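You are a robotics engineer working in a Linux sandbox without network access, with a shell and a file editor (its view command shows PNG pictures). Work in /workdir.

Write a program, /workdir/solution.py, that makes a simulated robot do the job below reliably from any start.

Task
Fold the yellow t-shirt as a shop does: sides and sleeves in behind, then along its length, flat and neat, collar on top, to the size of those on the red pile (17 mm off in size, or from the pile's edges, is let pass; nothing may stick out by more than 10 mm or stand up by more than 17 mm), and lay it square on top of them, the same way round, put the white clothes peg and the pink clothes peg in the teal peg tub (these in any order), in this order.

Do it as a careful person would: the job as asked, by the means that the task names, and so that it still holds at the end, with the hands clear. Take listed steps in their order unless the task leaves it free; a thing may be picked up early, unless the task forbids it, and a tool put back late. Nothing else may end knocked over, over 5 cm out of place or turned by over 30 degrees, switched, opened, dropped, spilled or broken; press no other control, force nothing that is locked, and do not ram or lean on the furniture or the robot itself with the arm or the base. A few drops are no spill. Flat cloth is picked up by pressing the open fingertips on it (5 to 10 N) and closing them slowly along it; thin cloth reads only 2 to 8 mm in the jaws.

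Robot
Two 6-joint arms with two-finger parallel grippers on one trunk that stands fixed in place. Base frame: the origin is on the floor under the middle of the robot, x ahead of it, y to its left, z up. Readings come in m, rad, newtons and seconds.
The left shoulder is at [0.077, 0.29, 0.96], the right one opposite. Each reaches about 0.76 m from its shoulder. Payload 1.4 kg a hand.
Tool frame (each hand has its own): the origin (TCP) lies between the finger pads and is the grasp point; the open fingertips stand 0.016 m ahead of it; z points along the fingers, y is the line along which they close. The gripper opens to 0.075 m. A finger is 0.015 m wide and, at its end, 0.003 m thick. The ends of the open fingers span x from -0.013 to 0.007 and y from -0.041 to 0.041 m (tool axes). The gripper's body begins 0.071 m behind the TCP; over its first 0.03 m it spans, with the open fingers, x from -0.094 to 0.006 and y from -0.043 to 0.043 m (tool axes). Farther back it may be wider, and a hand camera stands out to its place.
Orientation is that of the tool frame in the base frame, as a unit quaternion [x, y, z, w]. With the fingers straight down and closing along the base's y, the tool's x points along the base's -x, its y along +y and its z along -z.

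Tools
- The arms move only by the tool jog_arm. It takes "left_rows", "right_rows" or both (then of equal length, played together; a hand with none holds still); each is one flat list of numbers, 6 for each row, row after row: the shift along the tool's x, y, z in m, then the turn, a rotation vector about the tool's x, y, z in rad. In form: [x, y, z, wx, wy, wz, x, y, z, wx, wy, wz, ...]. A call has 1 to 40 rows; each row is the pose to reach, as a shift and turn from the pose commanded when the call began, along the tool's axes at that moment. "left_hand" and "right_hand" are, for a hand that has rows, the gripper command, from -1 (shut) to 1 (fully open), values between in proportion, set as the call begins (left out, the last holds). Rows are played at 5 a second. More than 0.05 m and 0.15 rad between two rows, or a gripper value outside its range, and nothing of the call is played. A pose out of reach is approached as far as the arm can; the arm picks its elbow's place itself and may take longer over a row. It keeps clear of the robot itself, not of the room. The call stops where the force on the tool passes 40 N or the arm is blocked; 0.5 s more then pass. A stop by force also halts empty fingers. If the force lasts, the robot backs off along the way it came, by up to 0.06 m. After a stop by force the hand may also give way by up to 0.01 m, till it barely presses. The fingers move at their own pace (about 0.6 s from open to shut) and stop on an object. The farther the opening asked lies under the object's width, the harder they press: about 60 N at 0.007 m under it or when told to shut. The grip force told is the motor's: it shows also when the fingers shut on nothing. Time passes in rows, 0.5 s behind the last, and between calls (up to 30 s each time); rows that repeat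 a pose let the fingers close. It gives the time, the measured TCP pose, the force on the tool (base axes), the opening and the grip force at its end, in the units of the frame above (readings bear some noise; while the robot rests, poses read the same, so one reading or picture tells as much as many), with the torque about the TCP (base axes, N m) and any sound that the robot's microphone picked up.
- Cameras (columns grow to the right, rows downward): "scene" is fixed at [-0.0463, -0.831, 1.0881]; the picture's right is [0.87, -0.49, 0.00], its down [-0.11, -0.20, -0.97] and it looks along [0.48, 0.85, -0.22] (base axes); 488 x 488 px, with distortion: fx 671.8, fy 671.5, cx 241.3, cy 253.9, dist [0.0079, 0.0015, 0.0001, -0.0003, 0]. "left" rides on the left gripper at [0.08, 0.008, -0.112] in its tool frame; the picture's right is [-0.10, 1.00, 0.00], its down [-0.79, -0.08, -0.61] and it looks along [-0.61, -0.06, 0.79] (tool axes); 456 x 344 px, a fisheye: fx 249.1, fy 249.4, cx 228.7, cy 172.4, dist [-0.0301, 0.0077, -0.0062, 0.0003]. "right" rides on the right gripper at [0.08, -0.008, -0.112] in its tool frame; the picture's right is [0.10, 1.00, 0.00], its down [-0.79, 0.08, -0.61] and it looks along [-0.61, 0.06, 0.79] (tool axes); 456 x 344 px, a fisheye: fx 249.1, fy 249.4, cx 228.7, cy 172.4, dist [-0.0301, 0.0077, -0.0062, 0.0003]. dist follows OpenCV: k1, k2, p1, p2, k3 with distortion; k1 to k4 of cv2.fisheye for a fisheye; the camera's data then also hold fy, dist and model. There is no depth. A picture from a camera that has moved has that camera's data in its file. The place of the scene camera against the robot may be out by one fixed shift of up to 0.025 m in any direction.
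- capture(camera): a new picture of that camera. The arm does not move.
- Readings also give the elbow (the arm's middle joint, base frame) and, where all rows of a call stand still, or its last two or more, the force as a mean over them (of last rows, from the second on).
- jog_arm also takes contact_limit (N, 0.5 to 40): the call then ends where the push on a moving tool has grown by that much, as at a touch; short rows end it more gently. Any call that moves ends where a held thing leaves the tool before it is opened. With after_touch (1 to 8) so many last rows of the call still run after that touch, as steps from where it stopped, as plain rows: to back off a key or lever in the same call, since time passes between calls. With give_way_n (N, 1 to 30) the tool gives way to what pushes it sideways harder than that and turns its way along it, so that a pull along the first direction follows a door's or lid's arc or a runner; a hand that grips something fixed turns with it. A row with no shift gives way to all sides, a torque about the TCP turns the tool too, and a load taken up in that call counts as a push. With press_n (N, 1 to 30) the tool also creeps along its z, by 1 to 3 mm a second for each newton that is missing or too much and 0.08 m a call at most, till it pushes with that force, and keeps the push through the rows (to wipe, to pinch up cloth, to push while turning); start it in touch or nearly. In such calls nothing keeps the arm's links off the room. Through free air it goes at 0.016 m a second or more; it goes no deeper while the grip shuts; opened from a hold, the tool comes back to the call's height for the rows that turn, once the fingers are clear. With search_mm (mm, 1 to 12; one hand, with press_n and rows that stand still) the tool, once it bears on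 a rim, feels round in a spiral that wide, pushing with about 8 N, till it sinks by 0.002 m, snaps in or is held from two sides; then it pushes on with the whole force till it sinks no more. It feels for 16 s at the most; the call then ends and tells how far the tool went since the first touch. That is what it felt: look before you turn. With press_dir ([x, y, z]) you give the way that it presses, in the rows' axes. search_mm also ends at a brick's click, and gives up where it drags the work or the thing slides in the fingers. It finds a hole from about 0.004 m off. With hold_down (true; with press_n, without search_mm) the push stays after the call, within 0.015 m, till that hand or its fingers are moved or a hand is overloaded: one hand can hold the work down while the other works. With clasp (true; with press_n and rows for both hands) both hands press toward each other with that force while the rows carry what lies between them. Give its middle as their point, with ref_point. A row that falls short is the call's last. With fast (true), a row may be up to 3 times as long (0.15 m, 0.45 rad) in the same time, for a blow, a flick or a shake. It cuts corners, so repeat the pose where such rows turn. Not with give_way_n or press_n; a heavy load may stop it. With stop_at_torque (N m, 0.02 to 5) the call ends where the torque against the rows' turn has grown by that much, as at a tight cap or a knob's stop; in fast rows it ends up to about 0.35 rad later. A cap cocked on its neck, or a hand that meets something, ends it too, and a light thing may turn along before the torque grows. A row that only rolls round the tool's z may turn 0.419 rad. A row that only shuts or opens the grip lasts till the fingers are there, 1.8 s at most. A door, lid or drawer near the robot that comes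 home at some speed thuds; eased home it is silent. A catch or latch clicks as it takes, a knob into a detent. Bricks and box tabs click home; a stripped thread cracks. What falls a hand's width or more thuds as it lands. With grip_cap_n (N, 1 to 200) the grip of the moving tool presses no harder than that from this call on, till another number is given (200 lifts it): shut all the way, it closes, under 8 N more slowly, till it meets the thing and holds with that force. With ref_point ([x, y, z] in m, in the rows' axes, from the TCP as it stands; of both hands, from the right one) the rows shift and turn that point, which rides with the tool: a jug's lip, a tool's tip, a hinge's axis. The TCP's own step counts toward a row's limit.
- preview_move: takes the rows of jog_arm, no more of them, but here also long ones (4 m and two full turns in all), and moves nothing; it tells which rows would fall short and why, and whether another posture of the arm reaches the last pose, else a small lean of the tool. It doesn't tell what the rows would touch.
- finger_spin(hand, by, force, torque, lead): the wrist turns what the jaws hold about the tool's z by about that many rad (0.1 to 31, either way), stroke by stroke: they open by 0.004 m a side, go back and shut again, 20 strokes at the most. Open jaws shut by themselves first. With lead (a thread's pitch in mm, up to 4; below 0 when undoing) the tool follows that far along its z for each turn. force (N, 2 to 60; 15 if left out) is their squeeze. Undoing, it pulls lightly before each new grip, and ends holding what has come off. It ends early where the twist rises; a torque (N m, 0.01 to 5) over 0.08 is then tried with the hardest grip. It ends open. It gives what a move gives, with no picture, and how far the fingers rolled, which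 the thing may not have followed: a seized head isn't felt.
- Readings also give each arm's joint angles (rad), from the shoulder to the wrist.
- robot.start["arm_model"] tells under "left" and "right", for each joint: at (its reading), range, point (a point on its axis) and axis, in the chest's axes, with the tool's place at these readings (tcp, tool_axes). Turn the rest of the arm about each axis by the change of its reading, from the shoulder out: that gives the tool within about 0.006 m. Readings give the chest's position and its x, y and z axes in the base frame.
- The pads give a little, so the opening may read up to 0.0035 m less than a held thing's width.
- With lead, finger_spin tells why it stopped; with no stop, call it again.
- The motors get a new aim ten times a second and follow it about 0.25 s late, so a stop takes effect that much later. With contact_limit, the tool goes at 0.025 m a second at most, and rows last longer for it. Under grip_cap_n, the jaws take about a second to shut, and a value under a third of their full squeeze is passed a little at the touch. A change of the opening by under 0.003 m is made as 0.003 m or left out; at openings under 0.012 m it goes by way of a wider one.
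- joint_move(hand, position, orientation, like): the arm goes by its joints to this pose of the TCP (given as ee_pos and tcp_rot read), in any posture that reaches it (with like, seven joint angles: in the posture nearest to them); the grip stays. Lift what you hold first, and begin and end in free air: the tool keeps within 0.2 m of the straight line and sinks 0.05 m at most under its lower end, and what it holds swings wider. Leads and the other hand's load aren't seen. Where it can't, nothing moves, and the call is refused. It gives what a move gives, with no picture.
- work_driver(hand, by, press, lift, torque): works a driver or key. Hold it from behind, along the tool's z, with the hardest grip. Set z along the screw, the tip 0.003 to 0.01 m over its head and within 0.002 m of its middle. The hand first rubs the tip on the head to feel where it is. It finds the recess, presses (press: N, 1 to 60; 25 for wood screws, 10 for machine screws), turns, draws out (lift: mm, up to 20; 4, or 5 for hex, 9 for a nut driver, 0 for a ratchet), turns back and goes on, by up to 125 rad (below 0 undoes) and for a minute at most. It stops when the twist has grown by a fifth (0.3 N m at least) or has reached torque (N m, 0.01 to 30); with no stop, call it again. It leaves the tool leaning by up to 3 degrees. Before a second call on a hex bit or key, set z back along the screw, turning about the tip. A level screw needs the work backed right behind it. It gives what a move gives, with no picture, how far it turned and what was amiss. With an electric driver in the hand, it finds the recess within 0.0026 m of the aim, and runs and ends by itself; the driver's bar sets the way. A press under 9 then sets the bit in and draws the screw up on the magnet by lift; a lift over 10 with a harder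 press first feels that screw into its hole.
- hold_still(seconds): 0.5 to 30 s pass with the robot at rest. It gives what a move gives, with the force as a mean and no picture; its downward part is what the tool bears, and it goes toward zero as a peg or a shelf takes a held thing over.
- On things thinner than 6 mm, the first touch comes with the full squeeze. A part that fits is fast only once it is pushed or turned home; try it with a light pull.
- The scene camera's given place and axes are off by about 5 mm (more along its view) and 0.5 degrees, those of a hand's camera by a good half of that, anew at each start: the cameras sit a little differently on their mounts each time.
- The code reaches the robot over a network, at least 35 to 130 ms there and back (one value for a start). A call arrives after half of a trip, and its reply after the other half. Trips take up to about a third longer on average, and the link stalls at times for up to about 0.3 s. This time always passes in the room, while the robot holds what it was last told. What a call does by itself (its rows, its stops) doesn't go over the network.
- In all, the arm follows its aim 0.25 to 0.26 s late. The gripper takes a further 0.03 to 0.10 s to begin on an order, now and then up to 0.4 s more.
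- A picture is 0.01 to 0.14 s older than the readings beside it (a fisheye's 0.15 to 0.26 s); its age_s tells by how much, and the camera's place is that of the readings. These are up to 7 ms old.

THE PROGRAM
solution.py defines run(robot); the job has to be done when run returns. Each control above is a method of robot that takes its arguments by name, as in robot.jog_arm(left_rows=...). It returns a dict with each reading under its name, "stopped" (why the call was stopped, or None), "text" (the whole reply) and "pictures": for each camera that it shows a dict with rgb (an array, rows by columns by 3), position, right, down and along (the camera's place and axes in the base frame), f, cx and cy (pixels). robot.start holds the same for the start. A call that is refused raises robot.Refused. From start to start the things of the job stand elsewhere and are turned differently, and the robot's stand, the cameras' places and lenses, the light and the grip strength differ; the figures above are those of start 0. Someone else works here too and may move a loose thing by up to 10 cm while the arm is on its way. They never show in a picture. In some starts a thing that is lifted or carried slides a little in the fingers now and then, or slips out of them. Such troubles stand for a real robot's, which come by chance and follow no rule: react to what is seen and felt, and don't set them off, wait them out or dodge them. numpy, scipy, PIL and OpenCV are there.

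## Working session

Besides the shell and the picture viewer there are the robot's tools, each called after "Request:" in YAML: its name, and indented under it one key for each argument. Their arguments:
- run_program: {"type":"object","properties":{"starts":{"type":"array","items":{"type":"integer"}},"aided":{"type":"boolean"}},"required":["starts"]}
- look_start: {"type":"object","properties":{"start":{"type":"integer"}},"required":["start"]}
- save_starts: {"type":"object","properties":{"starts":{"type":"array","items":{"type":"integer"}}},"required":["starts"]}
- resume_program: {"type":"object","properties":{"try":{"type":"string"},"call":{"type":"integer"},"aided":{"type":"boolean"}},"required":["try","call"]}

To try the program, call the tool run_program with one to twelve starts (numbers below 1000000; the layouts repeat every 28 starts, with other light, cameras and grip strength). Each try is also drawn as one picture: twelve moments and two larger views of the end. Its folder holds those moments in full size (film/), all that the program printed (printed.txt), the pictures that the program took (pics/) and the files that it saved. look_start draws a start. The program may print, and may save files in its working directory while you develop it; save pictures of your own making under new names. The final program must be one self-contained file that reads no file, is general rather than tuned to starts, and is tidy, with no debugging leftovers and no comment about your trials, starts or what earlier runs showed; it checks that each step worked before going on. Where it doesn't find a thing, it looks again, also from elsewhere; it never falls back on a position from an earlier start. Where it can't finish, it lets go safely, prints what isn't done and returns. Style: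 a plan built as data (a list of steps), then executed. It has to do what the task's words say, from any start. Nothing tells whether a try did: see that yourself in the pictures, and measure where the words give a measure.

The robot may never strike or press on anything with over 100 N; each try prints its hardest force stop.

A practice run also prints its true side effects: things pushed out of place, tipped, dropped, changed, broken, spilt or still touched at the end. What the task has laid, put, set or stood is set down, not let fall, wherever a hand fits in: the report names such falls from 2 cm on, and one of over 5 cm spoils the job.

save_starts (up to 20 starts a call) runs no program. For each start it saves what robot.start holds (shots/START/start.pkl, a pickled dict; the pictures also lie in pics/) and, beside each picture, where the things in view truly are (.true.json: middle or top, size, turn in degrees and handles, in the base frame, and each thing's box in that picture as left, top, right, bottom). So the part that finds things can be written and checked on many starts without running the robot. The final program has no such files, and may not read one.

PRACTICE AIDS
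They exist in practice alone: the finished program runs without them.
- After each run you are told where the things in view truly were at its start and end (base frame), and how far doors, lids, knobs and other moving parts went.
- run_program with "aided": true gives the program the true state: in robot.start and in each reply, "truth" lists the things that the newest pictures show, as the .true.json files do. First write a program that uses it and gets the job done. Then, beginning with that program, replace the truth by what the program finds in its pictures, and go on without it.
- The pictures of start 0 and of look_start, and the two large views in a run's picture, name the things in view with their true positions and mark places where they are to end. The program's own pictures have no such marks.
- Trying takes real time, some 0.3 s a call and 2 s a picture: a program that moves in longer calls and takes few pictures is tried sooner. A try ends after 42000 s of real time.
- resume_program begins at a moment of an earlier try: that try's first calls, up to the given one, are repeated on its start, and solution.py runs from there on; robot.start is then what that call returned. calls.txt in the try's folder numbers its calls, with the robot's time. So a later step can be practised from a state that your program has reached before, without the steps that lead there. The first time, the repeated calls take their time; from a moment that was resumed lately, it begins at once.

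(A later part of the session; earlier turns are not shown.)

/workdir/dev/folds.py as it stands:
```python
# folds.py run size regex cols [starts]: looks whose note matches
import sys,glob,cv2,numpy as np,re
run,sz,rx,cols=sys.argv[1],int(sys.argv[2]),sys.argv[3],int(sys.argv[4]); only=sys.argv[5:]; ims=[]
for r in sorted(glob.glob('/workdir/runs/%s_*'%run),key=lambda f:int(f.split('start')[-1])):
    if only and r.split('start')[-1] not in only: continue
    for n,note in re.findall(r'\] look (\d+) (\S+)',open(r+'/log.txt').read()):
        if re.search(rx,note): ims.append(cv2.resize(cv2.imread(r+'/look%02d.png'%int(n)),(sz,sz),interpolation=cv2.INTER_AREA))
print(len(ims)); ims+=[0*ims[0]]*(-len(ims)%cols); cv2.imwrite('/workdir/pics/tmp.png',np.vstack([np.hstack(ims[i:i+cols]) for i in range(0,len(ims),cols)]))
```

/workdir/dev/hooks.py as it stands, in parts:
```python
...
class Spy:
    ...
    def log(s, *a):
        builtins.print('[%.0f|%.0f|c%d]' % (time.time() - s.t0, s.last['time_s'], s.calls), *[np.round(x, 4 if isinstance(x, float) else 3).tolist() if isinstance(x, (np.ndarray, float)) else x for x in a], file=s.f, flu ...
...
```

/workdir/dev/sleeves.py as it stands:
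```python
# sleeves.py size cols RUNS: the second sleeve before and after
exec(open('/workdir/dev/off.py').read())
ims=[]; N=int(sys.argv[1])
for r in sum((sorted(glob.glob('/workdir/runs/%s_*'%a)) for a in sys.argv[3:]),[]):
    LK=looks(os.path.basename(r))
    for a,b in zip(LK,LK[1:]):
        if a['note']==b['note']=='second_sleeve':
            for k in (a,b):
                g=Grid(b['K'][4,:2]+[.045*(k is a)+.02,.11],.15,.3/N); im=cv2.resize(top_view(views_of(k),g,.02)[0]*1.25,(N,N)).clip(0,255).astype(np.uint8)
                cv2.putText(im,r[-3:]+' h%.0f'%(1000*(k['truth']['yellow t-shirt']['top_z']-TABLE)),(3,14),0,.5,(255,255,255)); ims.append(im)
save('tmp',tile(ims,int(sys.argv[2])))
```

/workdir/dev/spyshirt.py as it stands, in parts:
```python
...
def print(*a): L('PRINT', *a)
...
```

View /workdir/pics/tmp.png

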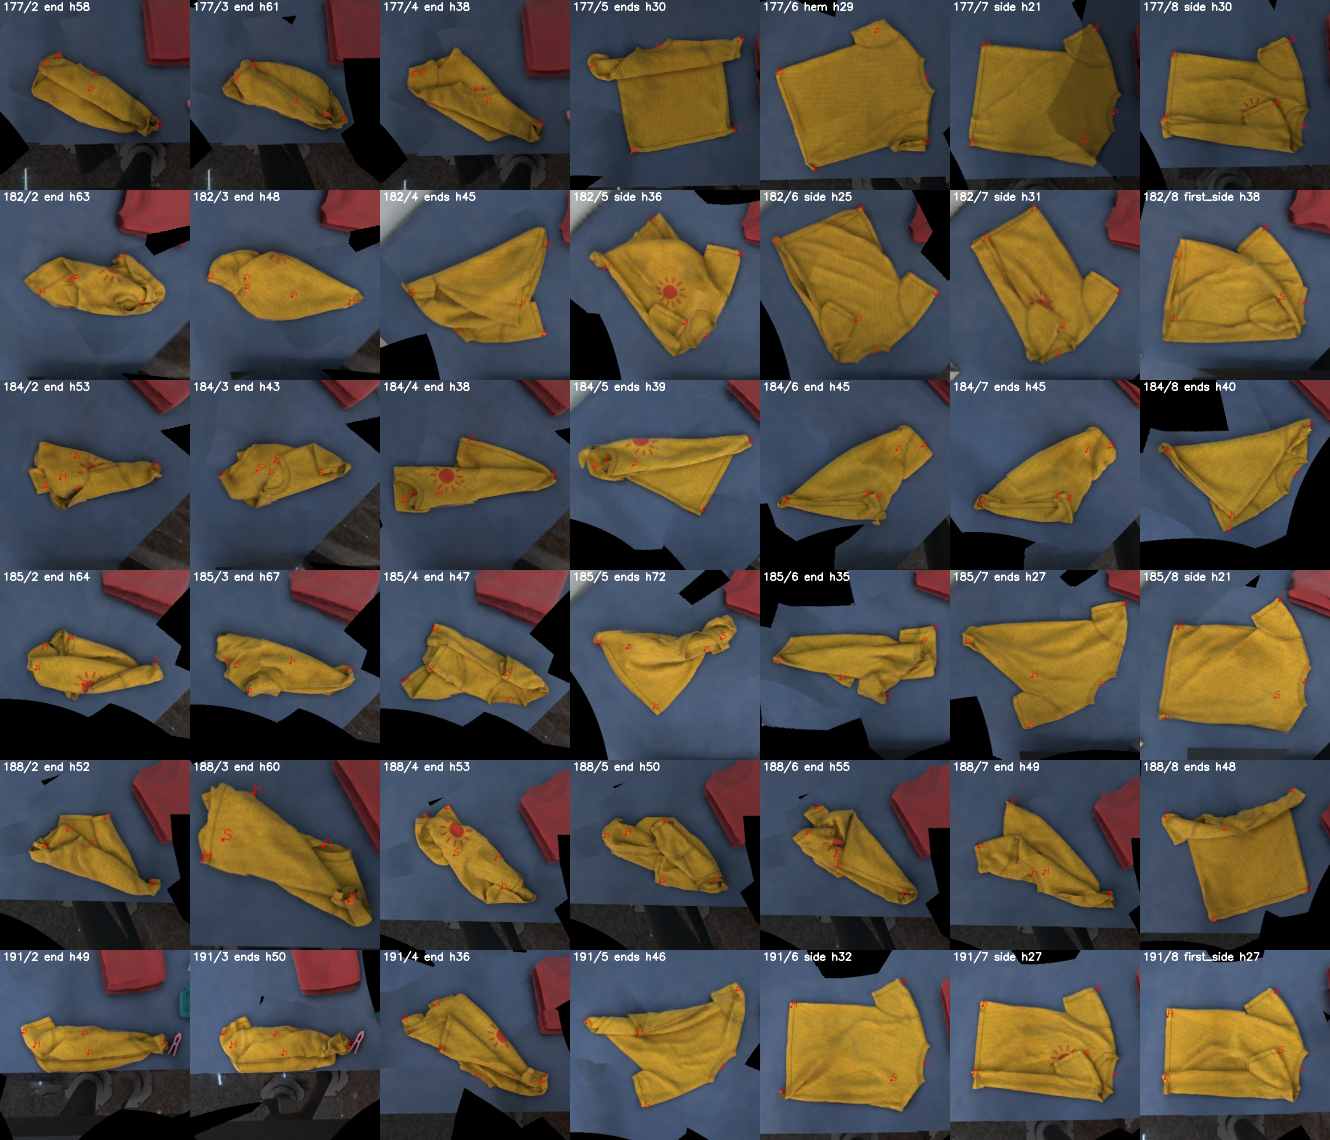

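```bash
cd /workdir; cat dev/pleat.py; python3 dev/pleat.py 046 047 048 049 050 | cut -c1-200; python3 dev/sleeves.py 170 9 049 050
```

```text
exec(open('/workdir/dev/off.py').read())
import re
for r in sorted(sum((glob.glob('/workdir/runs/%s_*'%x) for x in sys.argv[1:]),[])):
    t=open(r+'/log.txt').read(); LK=None; parts=t.split('] look ')[1:]
    for n,part in enumerate(parts,1):
        if part.split()[1]=='first_side' and 'follow' in parts[n-2]:
            try: LK=LK or looks(os.path.basename(r))
            except Exception: break
            A,B=sight_at(LK[n-2]),sight_at(LK[n-1]); o=A.open_side()
            if not o: continue
            g=list(A.line_grips(o,(HALF_BODY-HEM_FLAP,FOLD_LINE))); ob=B.open_side(); f=B.outline.find(OPEN_HALF)[0]
            print(r.split('start')[1]+'/%d'%n,'d %.0f'%(1000*norm(g[0].place-g[1].place)),'before %.2f'%wrap(o[0].turn-o[1].turn),'after','%.2f'%wrap(ob[0].turn-ob[1].turn) if ob else None,'%.2f'%B.shows(OPEN_HALF,f),*[x.replace('.0','').replace(' ','') for x in re.findall(r'(?:pinch|follow) True (.*)',parts[n-2])],re.findall(r'lay (.*)',parts[n-2])[-1])
112/7 d 337 before -0.09 after 0.13 0.85 [3.1,2.2][[-1,5,-4],[-0,-7,1]] [2.9,2.2][[-2,-2,-1],[3,5,3]] [0.45, 0.45] 3.12
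114/7 d 354 before 0.03 after 0.13 0.79 [3,3.2][[6,2,3],[-6,-2,2]] [2.7,2.7][[0,-2,1],[0,6,6]] [0.362, 0.638] 3.04
114/24 d 326 before -0.20 after 0.15 0.79 [2.4,1.9][[8,1,3],[-12,-6,2]] [2.4,1.9][[2,-1,1],[-0,3,4]] [0.362, 0.638] 3.04
118/5 d 346 before 0.09 after 0.09 0.84 [2.2,2.1][[-6,4,-5],[-1,-6,0]] [2.2,1.9][[0,-1,1],[1,2,1]] [0.475, 0.425] 3.12
119/9 d 318 before -0.03 after -0.04 0.71 [2.7,1.9][[-0,9,0],[1,-4,1]] [2.7,1.9][[-2,-7,-2],[2,7,2]] [0.4, 0.475] 3.12
119/22 d 346 before 0.05 after -0.19 0.51 [2.4,3.1][[-2,6,0],[-1,-8,-0]] [2.4,2.7][[1,-3,1],[2,-0,-0]] [0.4, 0.475] 3.12
123/12 d 352 before -0.05 after 0.21 0.77 [2.7,2.7][[9,1,7],[-5,2,5]] [2.7,2.3][[1,-1,1],[4,7,5]] [0.325, 0.513] 3.2
127/7 d 333 before -0.04 after 0.10 0.64 [3.1,2][[1,4,0],[-3,-9,3]] [3.1,2][[2,-2,0],[3,4,7]] [0.238, 0.675] 3.28
128/8 d 352 before -0.07 after 0.07 0.90 [2,2.6][[5,6,3],[-2,-4,6]] [2,2.4][[4,-0,1],[1,2,2]] [0.362, 0.5] 3.12
140/7 d 354 before 0.00 after 0.06 0.81 [2.5,2.7][[-4,3,-6],[-2,-5,-3]] [2.2,2.5][[-1,-3,-0],[2,4,1]] [0.45, 0.45] 3.12
141/7 d 352 before 0.11 after 0.14 0.81 [2.9,2.3][[1,7,-0],[-2,-6,4]] [2.6,2.3][[-2,-5,-1],[2,3,3]] [0.438, 0.513] 3.04
142/13 d 352 before 0.08 after 0.18 0.78 [2.5,1.8][[5,2,2],[-8,-6,3]] [2.5,1.8][[1,-1,2],[2,1,2]] [0.362, 0.638] 3.04
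143/15 d 360 before 0.07 after 0.17 0.80 [2.8,2][[-1,4,-0],[2,-4,1]] [2.8,2][[1,-2,1],[3,2,2]] [0.412, 0.388] 3.12
144/7 d 359 before 0.12 after 0.11 0.82 [2.9,2.2][[0,6,2],[-2,-1,1]] [2.7,2.2][[-3,-3,0],[4,4,2]] [0.438, 0.475] 3.04
144/11 d 355 before 0.05 after 0.11 0.86 [3.4,2.2][[1,6,3],[-2,-4,1]] [3.2,2][[-0,-3,2],[2,3,2]] [0.438, 0.475] 3.04
146/10 d 350 before -0.00 after 0.10 0.84 [3.4,2.4][[-1,7,-2],[1,-2,3]] [3.3,2.2][[-1,-3,2],[3,5,3]] [0.475, 0.425] 3.12
147/7 d 356 before 0.14 after 0.17 0.79 [2.7,2.9][[-1,4,0],[-2,-4,1]] [2.7,2.5][[-1,-3,-1],[3,5,3]] [0.4, 0.475] 3.12
148/7 d 325 before -0.19 after 0.00 0.85 [2.6,2.2][[0,4,-2],[-2,-5,1]] [2.6,2.2][[-0,-3,1],[2,5,3]] [0.438, 0.462] 3.04
148/14 d 317 before -0.05 after -0.18 0.53 [2.9,2.4][[-1,3,-2],[-2,-5,2]] [2.9,2.4][[-1,-5,0],[2,7,1]] [0.438, 0.462] 3.04
148/16 d 328 before -0.25 after -0.10 0.60 [2.9,2.2][[-2,3,-3],[-2,-4,1]] [2.9,2.2][[-2,-4,1],[2,4,2]] [0.438, 0.462] 3.04
150/7 d 360 before 0.11 after 0.02 0.64 [2.1,2.1][[-2,6,-3],[-1,-6,-0]] [2.1,2.1][[-0,1,-0],[2,3,0]] [0.388, 0.4] 3.12
150/9 d 334 before -0.09 after 0.14 0.67 [3.3,3][[0,5,-4],[1,-5,0]] [3.3,3][[1,-0,-2],[3,2,2]] [0.388, 0.4] 3.12
151/10 d 355 before 0.02 after 0.18 0.75 [3,2.2][[9,1,4],[-5,3,8]] [2.9,1.9][[1,-2,-0],[4,4,3]] [0.325, 0.513] 3.2
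151/17 d 329 before -0.17 after 0.07 0.81 [2.9,2.2][[6,1,4],[-7,-5,6]] [2.9,2.1][[-1,-0,-1],[2,5,3]] [0.325, 0.513] 3.2
153/5 d 361 before 0.04 after 0.13 0.83 [2.2,2.4][[5,5,1],[-1,-4,4]] [2.2,2.4][[-1,-1,-1],[3,3,2]] [0.375, 0.488] 3.12
153/7 d 363 before 0.03 after -0.22 0.58 [2.2,2.4][[-0,2,0],[-2,-3,3]] [2.2,2.4][[0,-1,-1],[1,1,0]] [0.375, 0.488] 3.12
153/9 d 306 before -0.17 after -0.09 0.59 [2.6,2.2][[1,4,1],[-2,-4,3]] [2.6,2.2][[-0,-4,-1],[2,7,3]] [0.375, 0.488] 3.12
153/14 d 355 before 0.02 after 0.09 0.87 [3.3,2.2][[1,4,1],[-3,-5,2]] [3.1,2.2][[-0,-3,-0],[2,3,2]] [0.375, 0.488] 3.12
153/18 d 351 before 0.05 after 0.14 0.80 [3.5,2.4][[1,3,0],[-2,-3,3]] [3.3,2.4][[-0,-4,-1],[0,1,1]] [0.375, 0.488] 3.12
154/6 d 322 before -0.25 after 0.12 0.73 [2.2,2.9][[6,0,3],[-8,-4,3]] [2.1,2.6][[2,-1,0],[4,4,5]] [0.3, 0.538] 3.2
156/7 d 361 before 0.12 after 0.13 0.85 [2.2,3][[0,5,1],[-0,-3,7]] [2.2,2.7][[3,0,-1],[3,3,4]] [0.375, 0.5] 3.12
157/10 d 349 before 0.05 after 0.19 0.82 [2.5,2.5][[7,2,4],[-2,1,6]] [2.3,2][[1,-3,0],[4,5,5]] [0.325, 0.5] 3.2
159/7 d 350 before 0.07 after 0.13 0.84 [3.1,2.5][[-0,7,-2],[2,-5,2]] [3.1,2.5][[0,-3,1],[0,-1,-2]] [0.45, 0.412] 3.12
160/16 d 340 before 0.00 after 0.11 0.79 [3.4,2.9][[-3,6,-2],[0,-7,-1]] [3.4,2.9][[-1,-4,1],[4,2,2]] [0.438, 0.475] 3.04
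161/7 d 354 before 0.05 after 0.10 0.83 [3,2.1][[-2,4,-4],[-4,-10,-1]] [2.9,2.1][[1,-1,2],[4,2,2]] [0.425, 0.475] 3.04
162/9 d 324 before -0.11 after -0.17 0.53 [2.4,2.4][[-1,5,-0],[-1,-8,3]] [2.1,2.4][[-0,-2,1],[2,2,3]] [0.475, 0.475] 3.04
162/11 d 324 before -0.05 after -0.03 0.61 [3.6,2.1][[1,7,0],[-2,-6,3]] [3.3,2.1][[-1,-2,0],[2,3,3]] [0.475, 0.475] 3.04
163/6 d 352 before 0.03 after 0.05 0.90 [3,3.7][[-2,5,-1],[-1,-7,0]] [2.8,3.5][[2,-1,-0],[2,4,1]] [0.412, 0.4] 3.12
164/5 d 340 before 0.07 after 0.12 0.79 [2.9,2.9][[-1,5,2],[-2,-6,1]] [2.9,2.9][[0,-3,-1],[-1,2,-0]] [0.438, 0.425] 3.12
164/7 d 349 before 0.08 after 0.16 0.79 [3.4,3.6][[-1,4,1],[-3,-4,1]] [3.4,3.4][[1,-4,1],[1,5,4]] [0.438, 0.425] 3.12
165/7 d 353 before 0.04 after 0.15 0.78 [2.4,2.4][[3,8,1],[-3,-6,1]] [2,2.2][[-2,-1,-1],[3,1,3]] [0.425, 0.513] 3.04
165/9 d 342 before -0.02 after 0.10 0.77 [2.7,2.6][[1,5,1],[-2,-5,2]] [2.7,2.4][[-1,-3,-1],[4,5,5]] [0.425, 0.513] 3.04
166/5 d 345 before -0.03 after 0.15 0.80 [2.7,3.1][[-2,3,-1],[-2,-11,-2]] [2.7,2.7][[-2,-1,1],[2,0,1]] [0.438, 0.4] 3.12
166/7 d 353 before 0.07 after -0.23 0.48 [2.4,2.4][[-2,3,-1],[-2,-9,-2]] [2.4,2.4][[-1,-2,1],[3,1,1]] [0.438, 0.4] 3.12
166/16 d 358 before 0.07 after 0.06 0.90 [2.7,2.6][[-2,3,-1],[0,-7,-1]] [2.6,2.4][[-1,-2,0],[3,1,1]] [0.438, 0.4] 3.12
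167/5 d 355 before 0.04 after 0.11 0.84 [2.5,2.5][[-0,7,-0],[-1,-7,2]] [2.3,2.3][[0,-1,1],[0,0,1]] [0.4, 0.375] 3.12
167/13 d 351 before 0.06 after -0.28 0.57 [2.8,2.1][[-4,6,-3],[-1,-8,2]] [2.5,2.1][[-1,-0,-2],[2,-0,-1]] [0.4, 0.375] 3.12
167/15 d 309 before -0.27 after -0.09 0.60 [2.1,1.8][[-1,4,-3],[2,-8,2]] [2.1,1.8][[1,-0,-1],[1,-1,1]] [0.4, 0.375] 3.12
167/17 d 298 before -0.31 after -0.16 0.44 [3.2,2.5][[-1,4,-3],[-1,-7,2]] [3,2.5][[2,-2,-0],[2,0,1]] [0.4, 0.375] 3.12
168/11 d 348 before -0.01 after -0.08 0.51 [2,2.2][[-0,5,-3],[3,-3,2]] [2,2.2][[-1,-2,1],[1,1,1]] [0.45, 0.45] 3.12
168/16 d 354 before 0.01 after 0.12 0.82 [3.1,2.5][[1,2,-2],[1,-6,1]] [3.1,2.5][[-2,-3,-0],[0,-1,0]] [0.45, 0.45] 3.12
169/8 d 355 before 0.09 after 0.10 0.86 [2.6,2.1][[1,6,1],[1,-3,5]] [2.5,2][[0,-3,0],[3,2,3]] [0.438, 0.513] 3.04
170/9 d 359 before 0.01 after -0.06 0.45 [1.9,1.9][[7,0,4],[-8,-6,5]] [1.9,1.9][[1,-0,2],[0,4,5]] [0.362, 0.638] 3.04
171/5 d 345 before 0.06 after 0.07 0.84 [4.4,2.9][[-0,6,-2],[-1,-7,-0]] [2.3,2.6][[1,-1,-1],[2,0,2]] [0.412, 0.388] 3.12
171/7 d 350 before 0.11 after 0.13 0.84 [3.1,2.9][[-1,6,-2],[1,-4,0]] [3.1,2.6][[-0,-1,-1],[2,-0,2]] [0.412, 0.388] 3.12
172/7 d 361 before 0.00 after 0.04 0.91 [3.7,3.3][[6,9,5],[-0,0,4]] [2.2,3.3][[1,-1,0],[3,4,3]] [0.438, 0.475] 3.04
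174/5 d 341 before 0.09 after 0.12 0.79 [3,2.2][[-3,5,-3],[-1,-6,0]] [3,1.9][[-2,-2,-2],[2,3,1]] [0.462, 0.425] 3.12
174/7 d 348 before 0.06 after 0.12 0.63 [2.4,2.2][[-1,4,-1],[-3,-7,-1]] [2.4,2.2][[-2,-3,-0],[0,3,1]] [0.462, 0.425] 3.12
174/13 d 350 before 0.07 after 0.19 0.77 [4.3,3.5][[-3,5,-2],[-1,-4,-0]] [4.1,2.2][[-4,-3,-1],[2,4,1]] [0.462, 0.425] 3.12
175/14 d 347 before 0.11 after 0.11 0.83 [3.5,3.5][[-1,7,1],[-2,-6,-0]] [2.2,2.1][[-1,-3,-1],[1,2,1]] [0.438, 0.475] 3.04
178/7 d 357 before 0.09 after 0.13 0.83 [3.2,2.2][[-3,5,-5],[2,-3,-2]] [2,2.2][[-1,-2,-0],[1,1,0]] [0.388, 0.4] 3.12
179/9 d 347 before -0.06 after 0.11 0.84 [3.2,1.7][[2,-0,1],[-7,-5,2]] [3.2,1.7][[2,0,1],[3,4,3]] [0.325, 0.513] 3.2
179/11 d 360 before 0.16 after 0.06 0.82 [2.6,2.9][[-1,5,2],[-0,-8,4]] [2.6,2.3][[-1,-1,1],[2,4,4]] [0.325, 0.513] 3.2
181/13 d 345 before 0.05 after 0.11 0.83 [3.9,2.3][[3,4,1],[-2,-4,4]] [3.7,2.3][[0,-4,0],[3,5,3]] [0.375, 0.488] 3.12
187/7 d 351 before 0.07 after 0.12 0.83 [2.6,3.9][[-1,6,-1],[1,-5,1]] [2.6,2.3][[0,-3,1],[3,2,2]] [0.45, 0.412] 3.12
176/7 d 354 before 0.02 after 0.12 0.80 [4,3.1][[-4,3,-4],[-1,-2,2]] [2.3,2.7][[-3,-1,1],[3,1,3]] [0.438, 0.462] 3.04
177/9 d 355 before 0.10 after 0.12 0.83 [3.2,3.2][[0,6,1],[-1,-3,1]] [3.2,2.4][[1,-2,0],[3,3,1]] [0.438, 0.438] 3.04
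180/7 d 350 before 0.04 after 0.07 0.90 [3.5,4.3][[1,-1,-1],[-2,-9,-2]] [3.5,2.6][[-2,-3,0],[1,6,6]] [0.425, 0.538] 3.04
182/8 d 360 before 0.14 after -0.24 0.53 [1.9,3][[6,-0,6],[-1,1,5]] [1.9,3][[1,-1,-1],[3,5,4]] [0.3, 0.538] 3.2
185/13 d 341 before -0.07 after 0.07 0.85 [3,3.9][[5,10,5],[1,-6,6]] [3,2.1][[-0,-3,-0],[3,4,5]] [0.325, 0.5] 3.2
188/11 d 351 before 0.03 after 0.10 0.83 [3.1,3.1][[1,4,0],[0,-4,0]] [2.7,2.7][[1,-3,-0],[2,2,1]] [0.438, 0.475] 3.04
188/13 d 343 before 0.02 after 0.16 0.79 [3.5,3.5][[2,5,-0],[-4,-6,1]] [3.5,3.1][[-1,-4,0],[2,1,3]] [0.438, 0.475] 3.04
189/7 d 352 before -0.01 after 0.11 0.84 [4,2.2][[-5,3,-3],[-2,-3,-1]] [3.8,2.2][[-2,-4,2],[2,4,3]] [0.425, 0.475] 3.04
190/13 d 348 before -0.01 after 0.09 0.72 [3.8,3.5][[-2,5,-1],[1,-6,3]] [2.3,2][[-2,-3,-0],[4,3,2]] [0.475, 0.475] 3.04
191/8 d 354 before 0.06 after 0.13 0.81 [2.7,3.5][[-1,8,-1],[-1,-5,-0]] [2.3,2][[1,-1,-1],[1,1,1]] [0.412, 0.4] 3.12
192/5 d 338 before -0.15 after -0.04 0.73 [2.5,2.8][[-1,5,0],[-3,-7,-1]] [2.2,2.5][[1,-1,-1],[3,3,3]] [0.438, 0.425] 3.12
193/7 d 335 before -0.07 after 0.15 0.78 [4.2,2.9][[2,5,0],[-0,-6,3]] [3.9,2.6][[-2,-5,-0],[3,5,5]] [0.425, 0.513] 3.04
193/14 d 353 before 0.01 after 0.11 0.85 [4.2,3.4][[-0,3,0],[-2,-7,2]] [3.9,2.9][[-1,-2,1],[3,1,3]] [0.425, 0.513] 3.04
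```

View /workdir/pics/tmp.png

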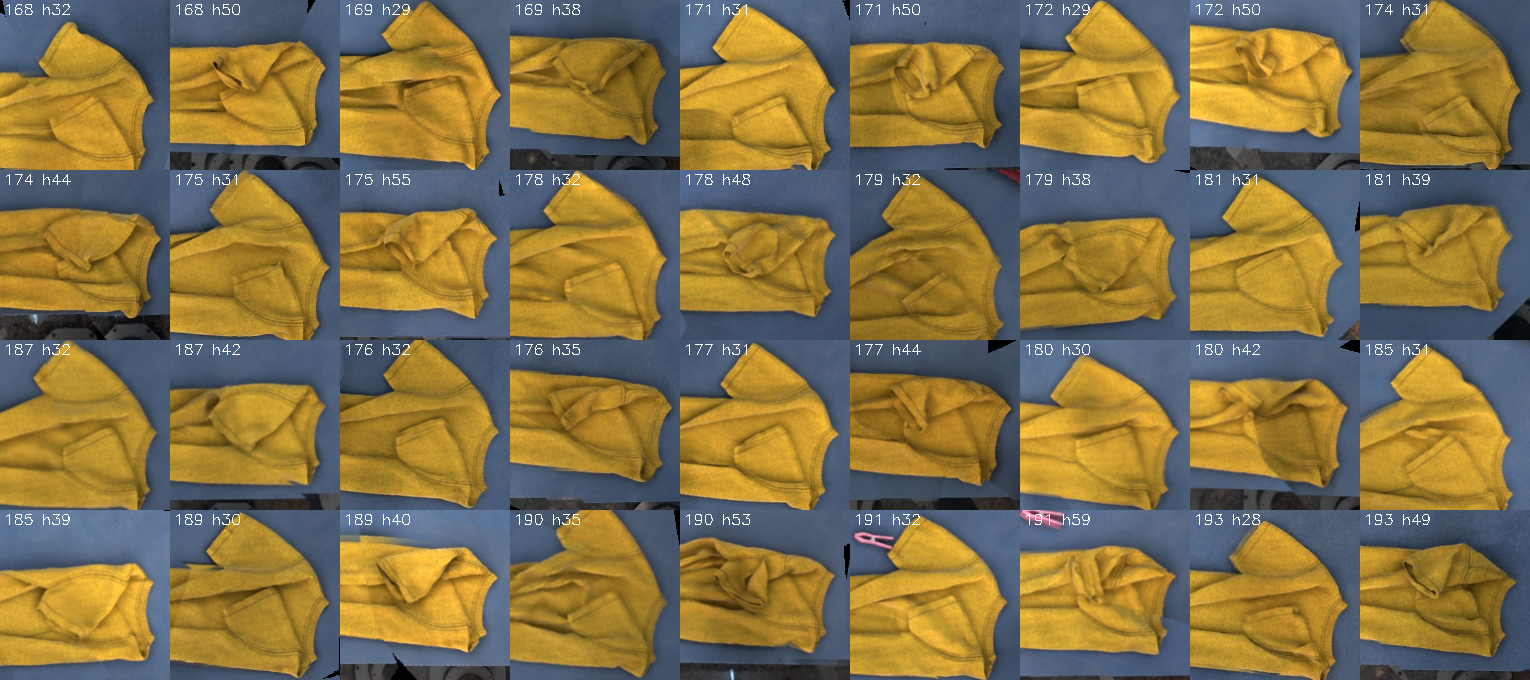

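```bash
cd /workdir; ls old
```

```text
src045
src046
src047
src048
src049
src050
```

```bash
cd /workdir; cat > dev/tips.py <<'E'
import sys,glob,re,numpy as np
for run in sys.argv[1:]:
  for r in sorted(glob.glob('/workdir/runs/%s_*'%run)):
    for part in open(r+'/log.txt').read().split('STEP fold in the first side')[1:]:
        part=part.split('STEP spread')[0]; S=re.findall(r'strip (\[\[.*?\]\]) (\S+) collar (\[.*?\]) hem (\[.*?\]) tip (\[.*?\])',part)
        if len(S)<4: continue
        g=lambda s:(np.array(eval(s))*1000).astype(int).tolist(); H=re.findall(r'\] look \d+ \S+ .* h(\d+)',part); a=np.array(eval(S[3][0]))
        print(r.split('start')[1],g(S[0][4]),g(S[2][4]),'w',(a[1]-a[0]).tolist()[3:],'h',H[2], re.findall(r'pinch True (\[.*?\])',part)[2])
E
python3 dev/tips.py 046 047 048 049 050 | sed 's/, /,/g'; python3 dev/sleeves.py 190 8 047 048
```

```text
112 [-231,297] [-223,283] w [174,173,162] h 32 [2.2]
114 [-245,330] [-201,293] w [176,171,173] h 44 [2.2]
114 [-257,316] [-219,265] w [184,184,194] h 38 [2.2]
118 [-239,310] [-227,275] w [186,178,175] h 38 [1.8]
123 [-236,312] [-219,281] w [172,176,172] h 41 [2.3]
128 [-233,306] [-204,274] w [175,173,174] h 38 [2.2]
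140 [-236,314] [-215,254] w [173,175,168] h 35 [2.0]
141 [-229,304] [-208,286] w [187,178,182] h 33 [3.1]
142 [-253,300] [-220,263] w [189,189,192] h 42 [1.9]
143 [-230,337] [-196,289] w [180,172,183] h 40 [3.2]
144 [-233,334] [-184,247] w [191,192,205] h 43 [1.6]
144 [-239,330] [-196,268] w [169,186,194] h 50 [2.0]
146 [-236,300] [-248,284] w [299,320,272] h 30 [1.9]
147 [-244,313] [-215,271] w [181,179,176] h 47 [2.9]
148 [-236,284] [-226,274] w [181,179,168] h 50 [1.9]
150 [-221,292] [-219,277] w [178,180,179] h 36 [1.8]
151 [-248,304] [-237,279] w [179,180,176] h 46 [2.7]
151 [-247,286] [-234,281] w [175,172,169] h 42 [2.6]
153 [-228,313] [-203,273] w [165,175,182] h 40 [2.2]
154 [-242,331] [-217,289] w [172,178,181] h 40 [2.5]
156 [-230,310] [-214,280] w [186,184,176] h 33 [1.9]
157 [-238,313] [-218,285] w [191,185,181] h 36 [2.5]
159 [-233,310] [-211,270] w [178,176,178] h 53 [2.2]
160 [-212,313] [-187,283] w [175,179,188] h 37 [2.2]
161 [-231,336] [-197,283] w [173,170,181] h 41 [2.1]
163 [-228,315] [-195,277] w [183,179,189] h 40 [2.3]
164 [-231,314] [-221,300] w [178,177,177] h 37 [2.8]
165 [-226,291] [-220,291] w [182,181,183] h 34 [3.2]
166 [-233,314] [-214,271] w [162,173,168] h 42 [2.4]
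167 [-232,320] [-238,294] w [176,173,169] h 37 [2.5]
168 [-240,319] [-183,266] w [179,186,190] h 50 [2.5]
169 [-235,302] [-198,277] w [173,180,181] h 38 [2.6]
171 [-237,329] [-204,282] w [186,189,189] h 50 [1.6]
172 [-227,326] [-189,276] w [174,187,183] h 50 [1.5]
174 [-257,308] [-210,277] w [188,188,194] h 44 [2.7]
175 [-241,325] [-208,278] w [178,181,198] h 55 [2.1]
178 [-233,328] [-212,274] w [187,182,184] h 48 [2.5]
179 [-241,302] [-226,284] w [189,188,188] h 38 [2.6]
181 [-234,330] [-187,247] w [175,186,195] h 39 [3.0]
187 [-242,300] [-214,256] w [172,181,181] h 42 [2.3]
176 [-239,332] [-203,279] w [171,174,174] h 35 [2.3]
177 [-244,320] [-196,268] w [184,183,188] h 44 [1.2]
180 [-237,311] [-167,200] w [170,177,191] h 42 [2.2]
185 [-236,301] [-223,281] w [175,176,178] h 39 [1.8]
189 [-240,323] [-192,266] w [185,178,188] h 40 [2.0]
190 [-228,290] [-217,275] w [180,175,167] h 53 [3.5]
191 [-239,304] [-199,269] w [181,192,190] h 59 [2.7]
193 [-237,317] [-187,266] w [176,192,192] h 49 [2.6]
```

View /workdir/pics/tmp.png

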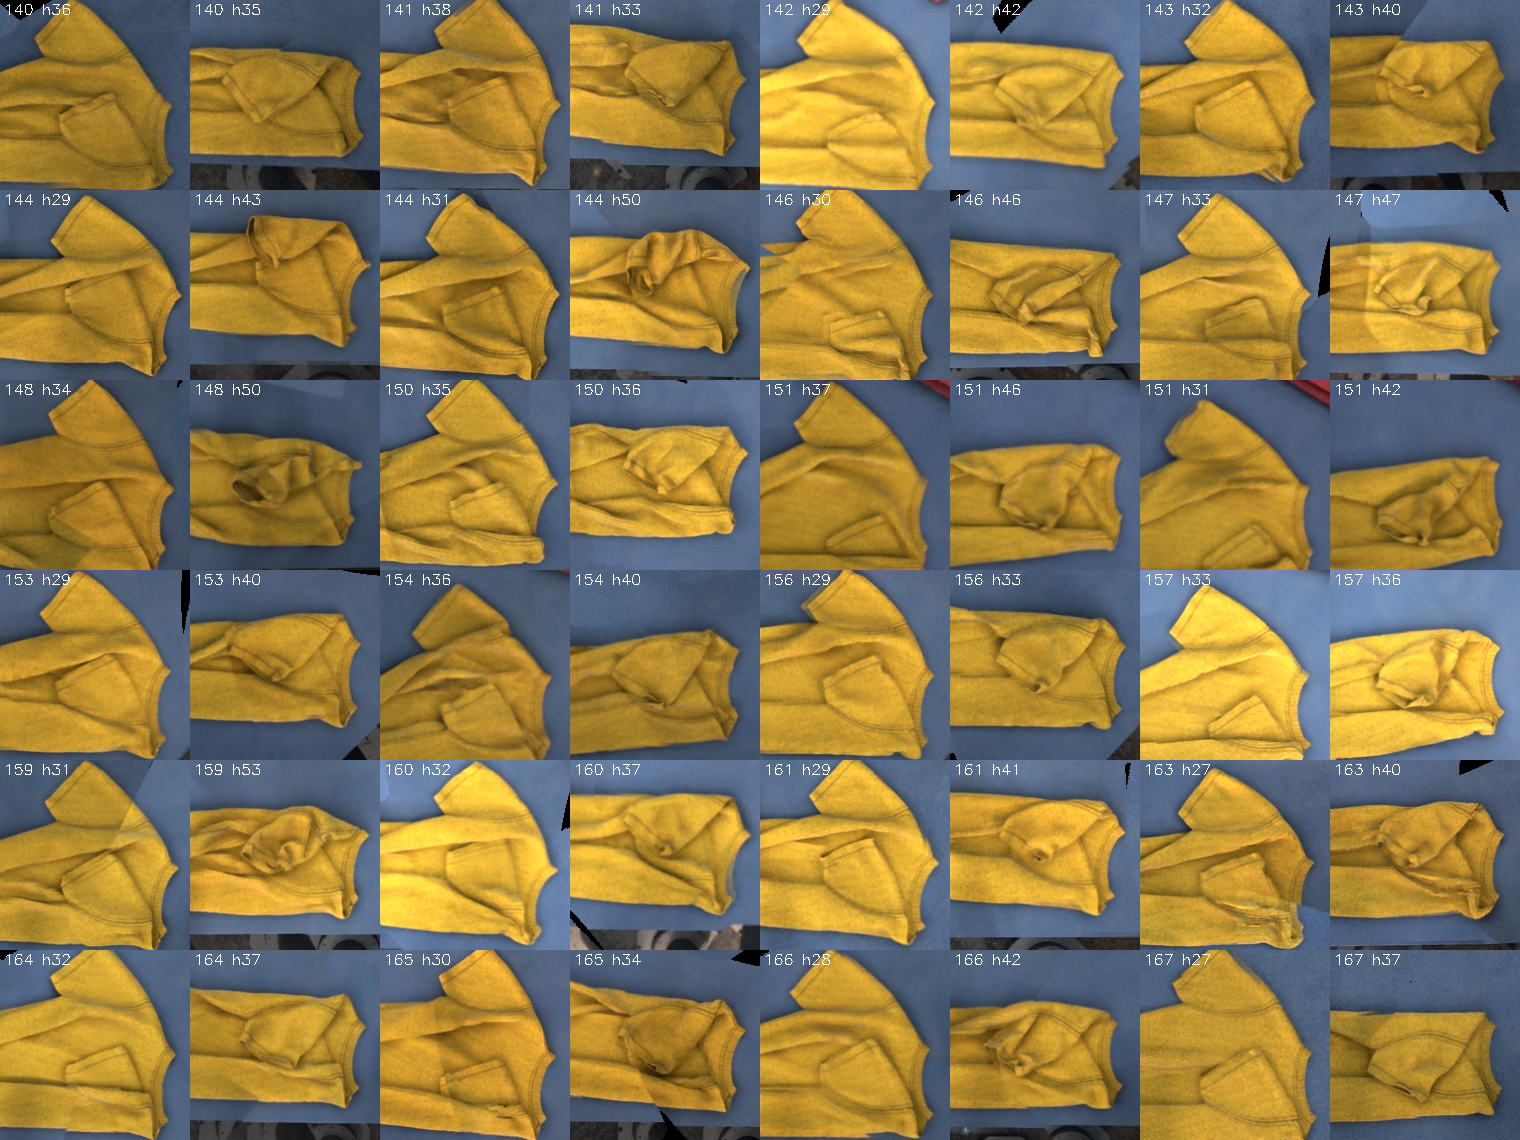

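```bash
cd /workdir; for s in 176 190 189 185 180; do echo == $s; sed -n '/STEP lay it on/,$p' runs/050_start$s/log.txt | grep -E 'haul|seen|RESULT|truth|pinch|packet|MOVED' | cut -d' ' -f2- | sed 's/, /,/g; s/  */ /g' | cut -c1-150 | head -28; done
```

```text
== 176
 packet [0.178,0.222] [0.564,-0.142] 4.7114
 packet [0.184,0.234] [0.412,0.3] 6.1542
 haul r 0.15 cost 7.9 from [-371,-92] 1.43 tw [0.0,-0.6] expect [-3,4] -0.001 end [60,-61] -0.001
 pinch True [6.7] [[-1.0,-1.0,-2.0]]
 haul r 0.16 cost 7.9 from [-371,-92] 1.43 tw [0.0,-0.6] expect [-52,80] 0.363 end [60,-61] -0.001
 truth [[44,5],[18,165],[-177,123],[-99,-56],[-97,164],[-51,66]]
True seen [-64,81] 0.398 hold [72,-73] hand [31,42] 0.446
 haul r 0.13 cost 1.0 from [31,42] 0.4 tw [-0.08,-0.12] expect [-24,37] 0.123 end [69,-68] 0.002
 truth [[67,-66],[87,109],[-128,109],[-85,-89],[-37,115],[-13,21]]
True seen [-27,33] 0.169 hold [72,-73] hand [56,-26] 0.18
 haul r 0.08 cost 1.7 from [56,-26] 0.17 tw [-0.07,-0.18] expect [-14,19] 0.088 end [69,-69] 0.011
 truth [[70,-87],[99,98],[-120,107],[-82,-96],[-28,118],[-5,10]]
True seen [-8,20] 0.168 hold [60,-79] hand [64,-47] 0.023
 haul r 0.08 cost 2.8 from [64,-47] 0.17 tw [-0.23,-0.18] expect [-6,9] 0.05 end [57,-76] 0.011
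 truth [[66,-108],[101,84],[-110,109],[-85,-100],[-14,118],[-3,0]]
True seen [-13,9] 0.136 hold [60,-85] hand [58,-67] 0.036
 haul r 0.08 cost 8.5 from [58,-67] 0.14 tw [-0.18,-0.17] expect [-7,-4] 0.04 end [56,-86] 0.04
 truth [[114,59],[-96,105],[-93,-104],[66,-133],[4,110],[2,-14]]
 packet [0.198,0.229] [0.565,-0.15] 4.6496
 RESULT [198,229] [8,1] -0.075 over r,c,l,f [25,3,1,15]
 pinch True [4.9] [[5.0,-11.0,4.0]]
== 190
 packet [0.181,0.226] [0.602,-0.112] 4.6797
 packet [0.197,0.222] [0.446,0.293] 6.2327
 haul r -0.1 cost 12.5 from [-339,-101] 1.56 tw [0.0,-0.6] expect [-3,4] 0.0 end [67,-55] 0.0
 pinch True [7.0] [[2.0,-1.0,0.0]]
 haul r -0.09 cost 12.5 from [-339,-101] 1.56 tw [0.0,-0.6] expect [-26,61] 0.458 end [67,-55] 0.0
 MOVED folded red t-shirt [0.609,-0.1,0.771] [0.603,-0.112,0.771]
 truth [[75,31],[3,174],[-204,92],[-85,-71],[-118,140],[-57,61]]
True seen [-35,67] 0.467 hold [75,-70] hand [64,39] 0.206
 haul r -0.1 cost 1.8 from [64,39] 0.47 tw [-0.17,-0.13] expect [-17,35] 0.164 end [72,-65] 0.002
 truth [[90,-32],[53,143],[-165,99],[-86,-89],[-71,123],[-31,32]]
True seen [-18,32] 0.196 hold [75,-70] hand [69,-22] -0.023
 haul r -0.14 cost 1.8 from [69,-22] 0.2 tw [-0.09,-0.15] expect [-11,18] 0.095 end [72,-66] 0.009
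 truth [[92,-55],[67,130],[-155,101],[-86,-94],[-67,128],[-25,23]]
True seen [-20,21] 0.202 hold [76,-82] hand [71,-44] -0.14
 haul r -0.14 cost 4.0 from [71,-44] 0.2 tw [-0.22,-0.26] expect [-7,6] 0.062 end [72,-80] 0.016
 truth [[85,112],[-142,95],[-93,-102],[100,-83],[-50,120],[-14,8]]
True seen [-9,6] 0.058 hold [78,-82] hand [73,-71] -0.161
 haul r -0.14 cost 3.0 from [73,-71] 0.06 tw [-0.08,-0.07] expect [-5,0] 0.032 end [75,-79] 0.032
 truth [[91,103],[-135,93],[-96,-105],[105,-92],[-44,118],[-11,2]]
 packet [0.214,0.216] [0.611,-0.12] 4.6433
 RESULT [214,216] [8,9] -0.032 over r,c,l,f [24,6,9,-3]
 pinch True [5.5] [[10.0,-24.0,5.0]]
== 189
 packet [0.182,0.224] [0.549,-0.131] 5.2158
 packet [0.185,0.226] [0.387,0.317] 6.1635
 haul r 0.15 cost 3.6 from [-383,94] 0.94 tw [0.0,-0.26] expect [-3,4] 0.001 end [61,-57] 0.001
 pinch True [7.9] [[2.0,-2.0,1.0]]
 haul r 0.17 cost 3.6 from [-383,94] 0.94 tw [0.0,-0.26] expect [-51,72] 0.257 end [61,-57] 0.001
 truth [[30,12],[-15,158],[-170,122],[-94,-64],[-74,135],[-56,52]]
True seen [-65,72] 0.337 hold [72,-71] hand [27,29] 0.352
 haul r 0.09 cost 0.9 from [27,29] 0.34 tw [-0.09,-0.18] expect [-25,37] 0.127 end [69,-66] 0.003
 truth [[58,-44],[38,131],[-124,118],[-85,-85],[-28,121],[-24,19]]
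True seen [-28,33] 0.171 hold [72,-71] hand [55,-25] 0.087
 haul r 0.05 cost 1.6 from [55,-25] 0.17 tw [-0.14,-0.2] expect [-15,19] 0.089 end [69,-67] 0.011
 truth [[69,-67],[46,129],[-117,117],[-82,-88],[-20,120],[-16,11]]
True seen [-11,26] 0.165 hold [62,-83] hand [64,-45] -0.044
 haul r 0.05 cost 1.9 from [64,-45] 0.16 tw [-0.26,-0.13] expect [-6,11] 0.035 end [60,-78] 0.002
 truth [[57,-97],[59,111],[-105,115],[-87,-91],[-8,115],[-15,-1]]
True seen [-10,6] 0.112 hold [60,-83] hand [59,-70] 0.008
 haul r 0.05 cost 8.4 from [59,-70] 0.11 tw [-0.15,-0.14] expect [-7,-4] 0.042 end [57,-84] 0.042
 truth [[49,-124],[54,116],[-94,111],[-96,-95],[2,105],[-13,-11]]
 packet [0.182,0.219] [0.549,-0.122] 5.1459
 RESULT [182,219] [-8,5] -0.075 over r,c,l,f [-6,6,8,5]
 pinch True [18.0] [[-1.0,0.0,-3.0]]
 pinch True [18.5] [[-2.0,-3.0,-0.0]]
 MOVED teal peg tub [0.349,-0.314,0.76] [0.343,-0.313,0.76]
== 185
 packet [0.19,0.224] [0.671,0.05] 5.9046
 packet [0.192,0.226] [0.31,0.309] 6.4829
 haul r -0.35 cost 4.7 from [-341,95] 0.57 tw [-0.0,-0.3] expect [-4,4] 0.002 end [64,-57] 0.002
 pinch True [8.7] [[3.0,1.0,4.0]]
 haul r -0.33 cost 4.8 from [-341,95] 0.57 tw [0.0,-0.3] expect [-71,70] 0.194 end [64,-57] 0.002
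 truth [[36,1],[14,165],[-156,128],[-113,-37],[-58,149],[-54,66]]
True seen [-83,72] 0.274 hold [74,-71] hand [7,24] -0.336
 haul r -0.41 cost 0.8 from [7,24] 0.27 tw [-0.22,-0.22] expect [-27,35] 0.106 end [71,-66] 0.003
 truth [[77,-59],[83,119],[-105,113],[-76,-69],[-7,122],[-4,26]]
True seen [-32,29] 0.176 hold [74,-71] hand [54,-28] -0.454
 haul r -0.48 cost 2.9 from [54,-28] 0.18 tw [-0.16,-0.28] expect [-13,17] 0.118 end [71,-68] 0.015
 truth [[97,-74],[97,112],[-94,108],[-63,-75],[4,120],[11,17]]
True seen [1,22] 0.081 hold [62,-72] hand [69,-45] -0.618
 haul r -0.48 cost 6.5 from [69,-45] 0.08 tw [-0.23,-0.08] expect [1,15] 0.016 end [63,-64] -0.023
 truth [[93,-84],[100,109],[-94,108],[-62,-83],[7,118],[9,13]]
True seen [-2,19] 0.046 hold [62,-78] hand [64,-56] -0.507
 haul r -0.48 cost 4.1 from [64,-56] 0.05 tw [-0.08,-0.03] expect [2,8] -0.016 end [63,-71] -0.016
 truth [[95,-97],[106,96],[-88,109],[-67,-84],[14,117],[10,5]]
 packet [0.202,0.215] [0.682,0.063] 5.8782
 RESULT [202,215] [6,15] -0.035 over r,c,l,f [17,10,2,-9]
 pinch True [3.9] [[1.0,-13.0,9.0]]
== 180
 packet [0.178,0.224] [0.615,-0.068] 4.5643
 packet [0.205,0.236] [0.379,0.307] 6.0933
 haul l -0.35 cost 11.4 from [-269,-216] 1.53 tw [0.0,-0.6] expect [-3,4] 0.0 end [71,-62] 0.0
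 pinch False [0.0] [[-49.0,-78.0,78.0]]
 packet [0.179,0.224] [0.614,-0.068] 4.5643
 truth [[-224,-225],[-420,-182],[-440,-378],[-232,-385],[-439,-303],[-324,-288]]
 packet [0.204,0.237] [0.379,0.306] 6.1119
 haul l -0.35 cost 11.9 from [-269,-213] 1.54 tw [-0.0,-0.6] expect [-3,4] -0.002 end [71,-62] -0.002
 haul l -0.1 cost 13.9 from [-269,-213] 1.54 tw [-0.0,-0.6] expect [-3,4] -0.002 end [71,-62] -0.002
 pinch False [0.0] [[-32.0,-83.0,75.0]]
 packet [0.178,0.224] [0.614,-0.068] 4.5603
 truth [[-218,-228],[-420,-182],[-440,-378],[-232,-385],[-439,-302],[-324,-288]]
 packet [0.206,0.236] [0.379,0.306] 6.1125
 haul l -0.35 cost 12.0 from [-269,-213] 1.54 tw [0.0,-0.6] expect [-3,4] -0.002 end [72,-62] -0.002
 haul l -0.1 cost 13.9 from [-269,-213] 1.54 tw [0.0,-0.6] expect [-3,4] -0.001 end [72,-62] -0.001
 pinch False [0.0] [[-35.0,-84.0,75.0]]
 pinch True [4.2] [[5.0,3.0,-3.0]]
 pinch False [0.0,0.0] [[-1.0,-61.0,115.0],[0.0,59.0,118.0]]
 pinch True [3.8,4.2] [[-4.0,-10.0,-1.0],[2.0,3.0,-1.0]]
```

```bash
cd /workdir; python3 dev/folds.py 050 250 'its_length|the_pile' 6 176 190 189 180
```

```text
21
```

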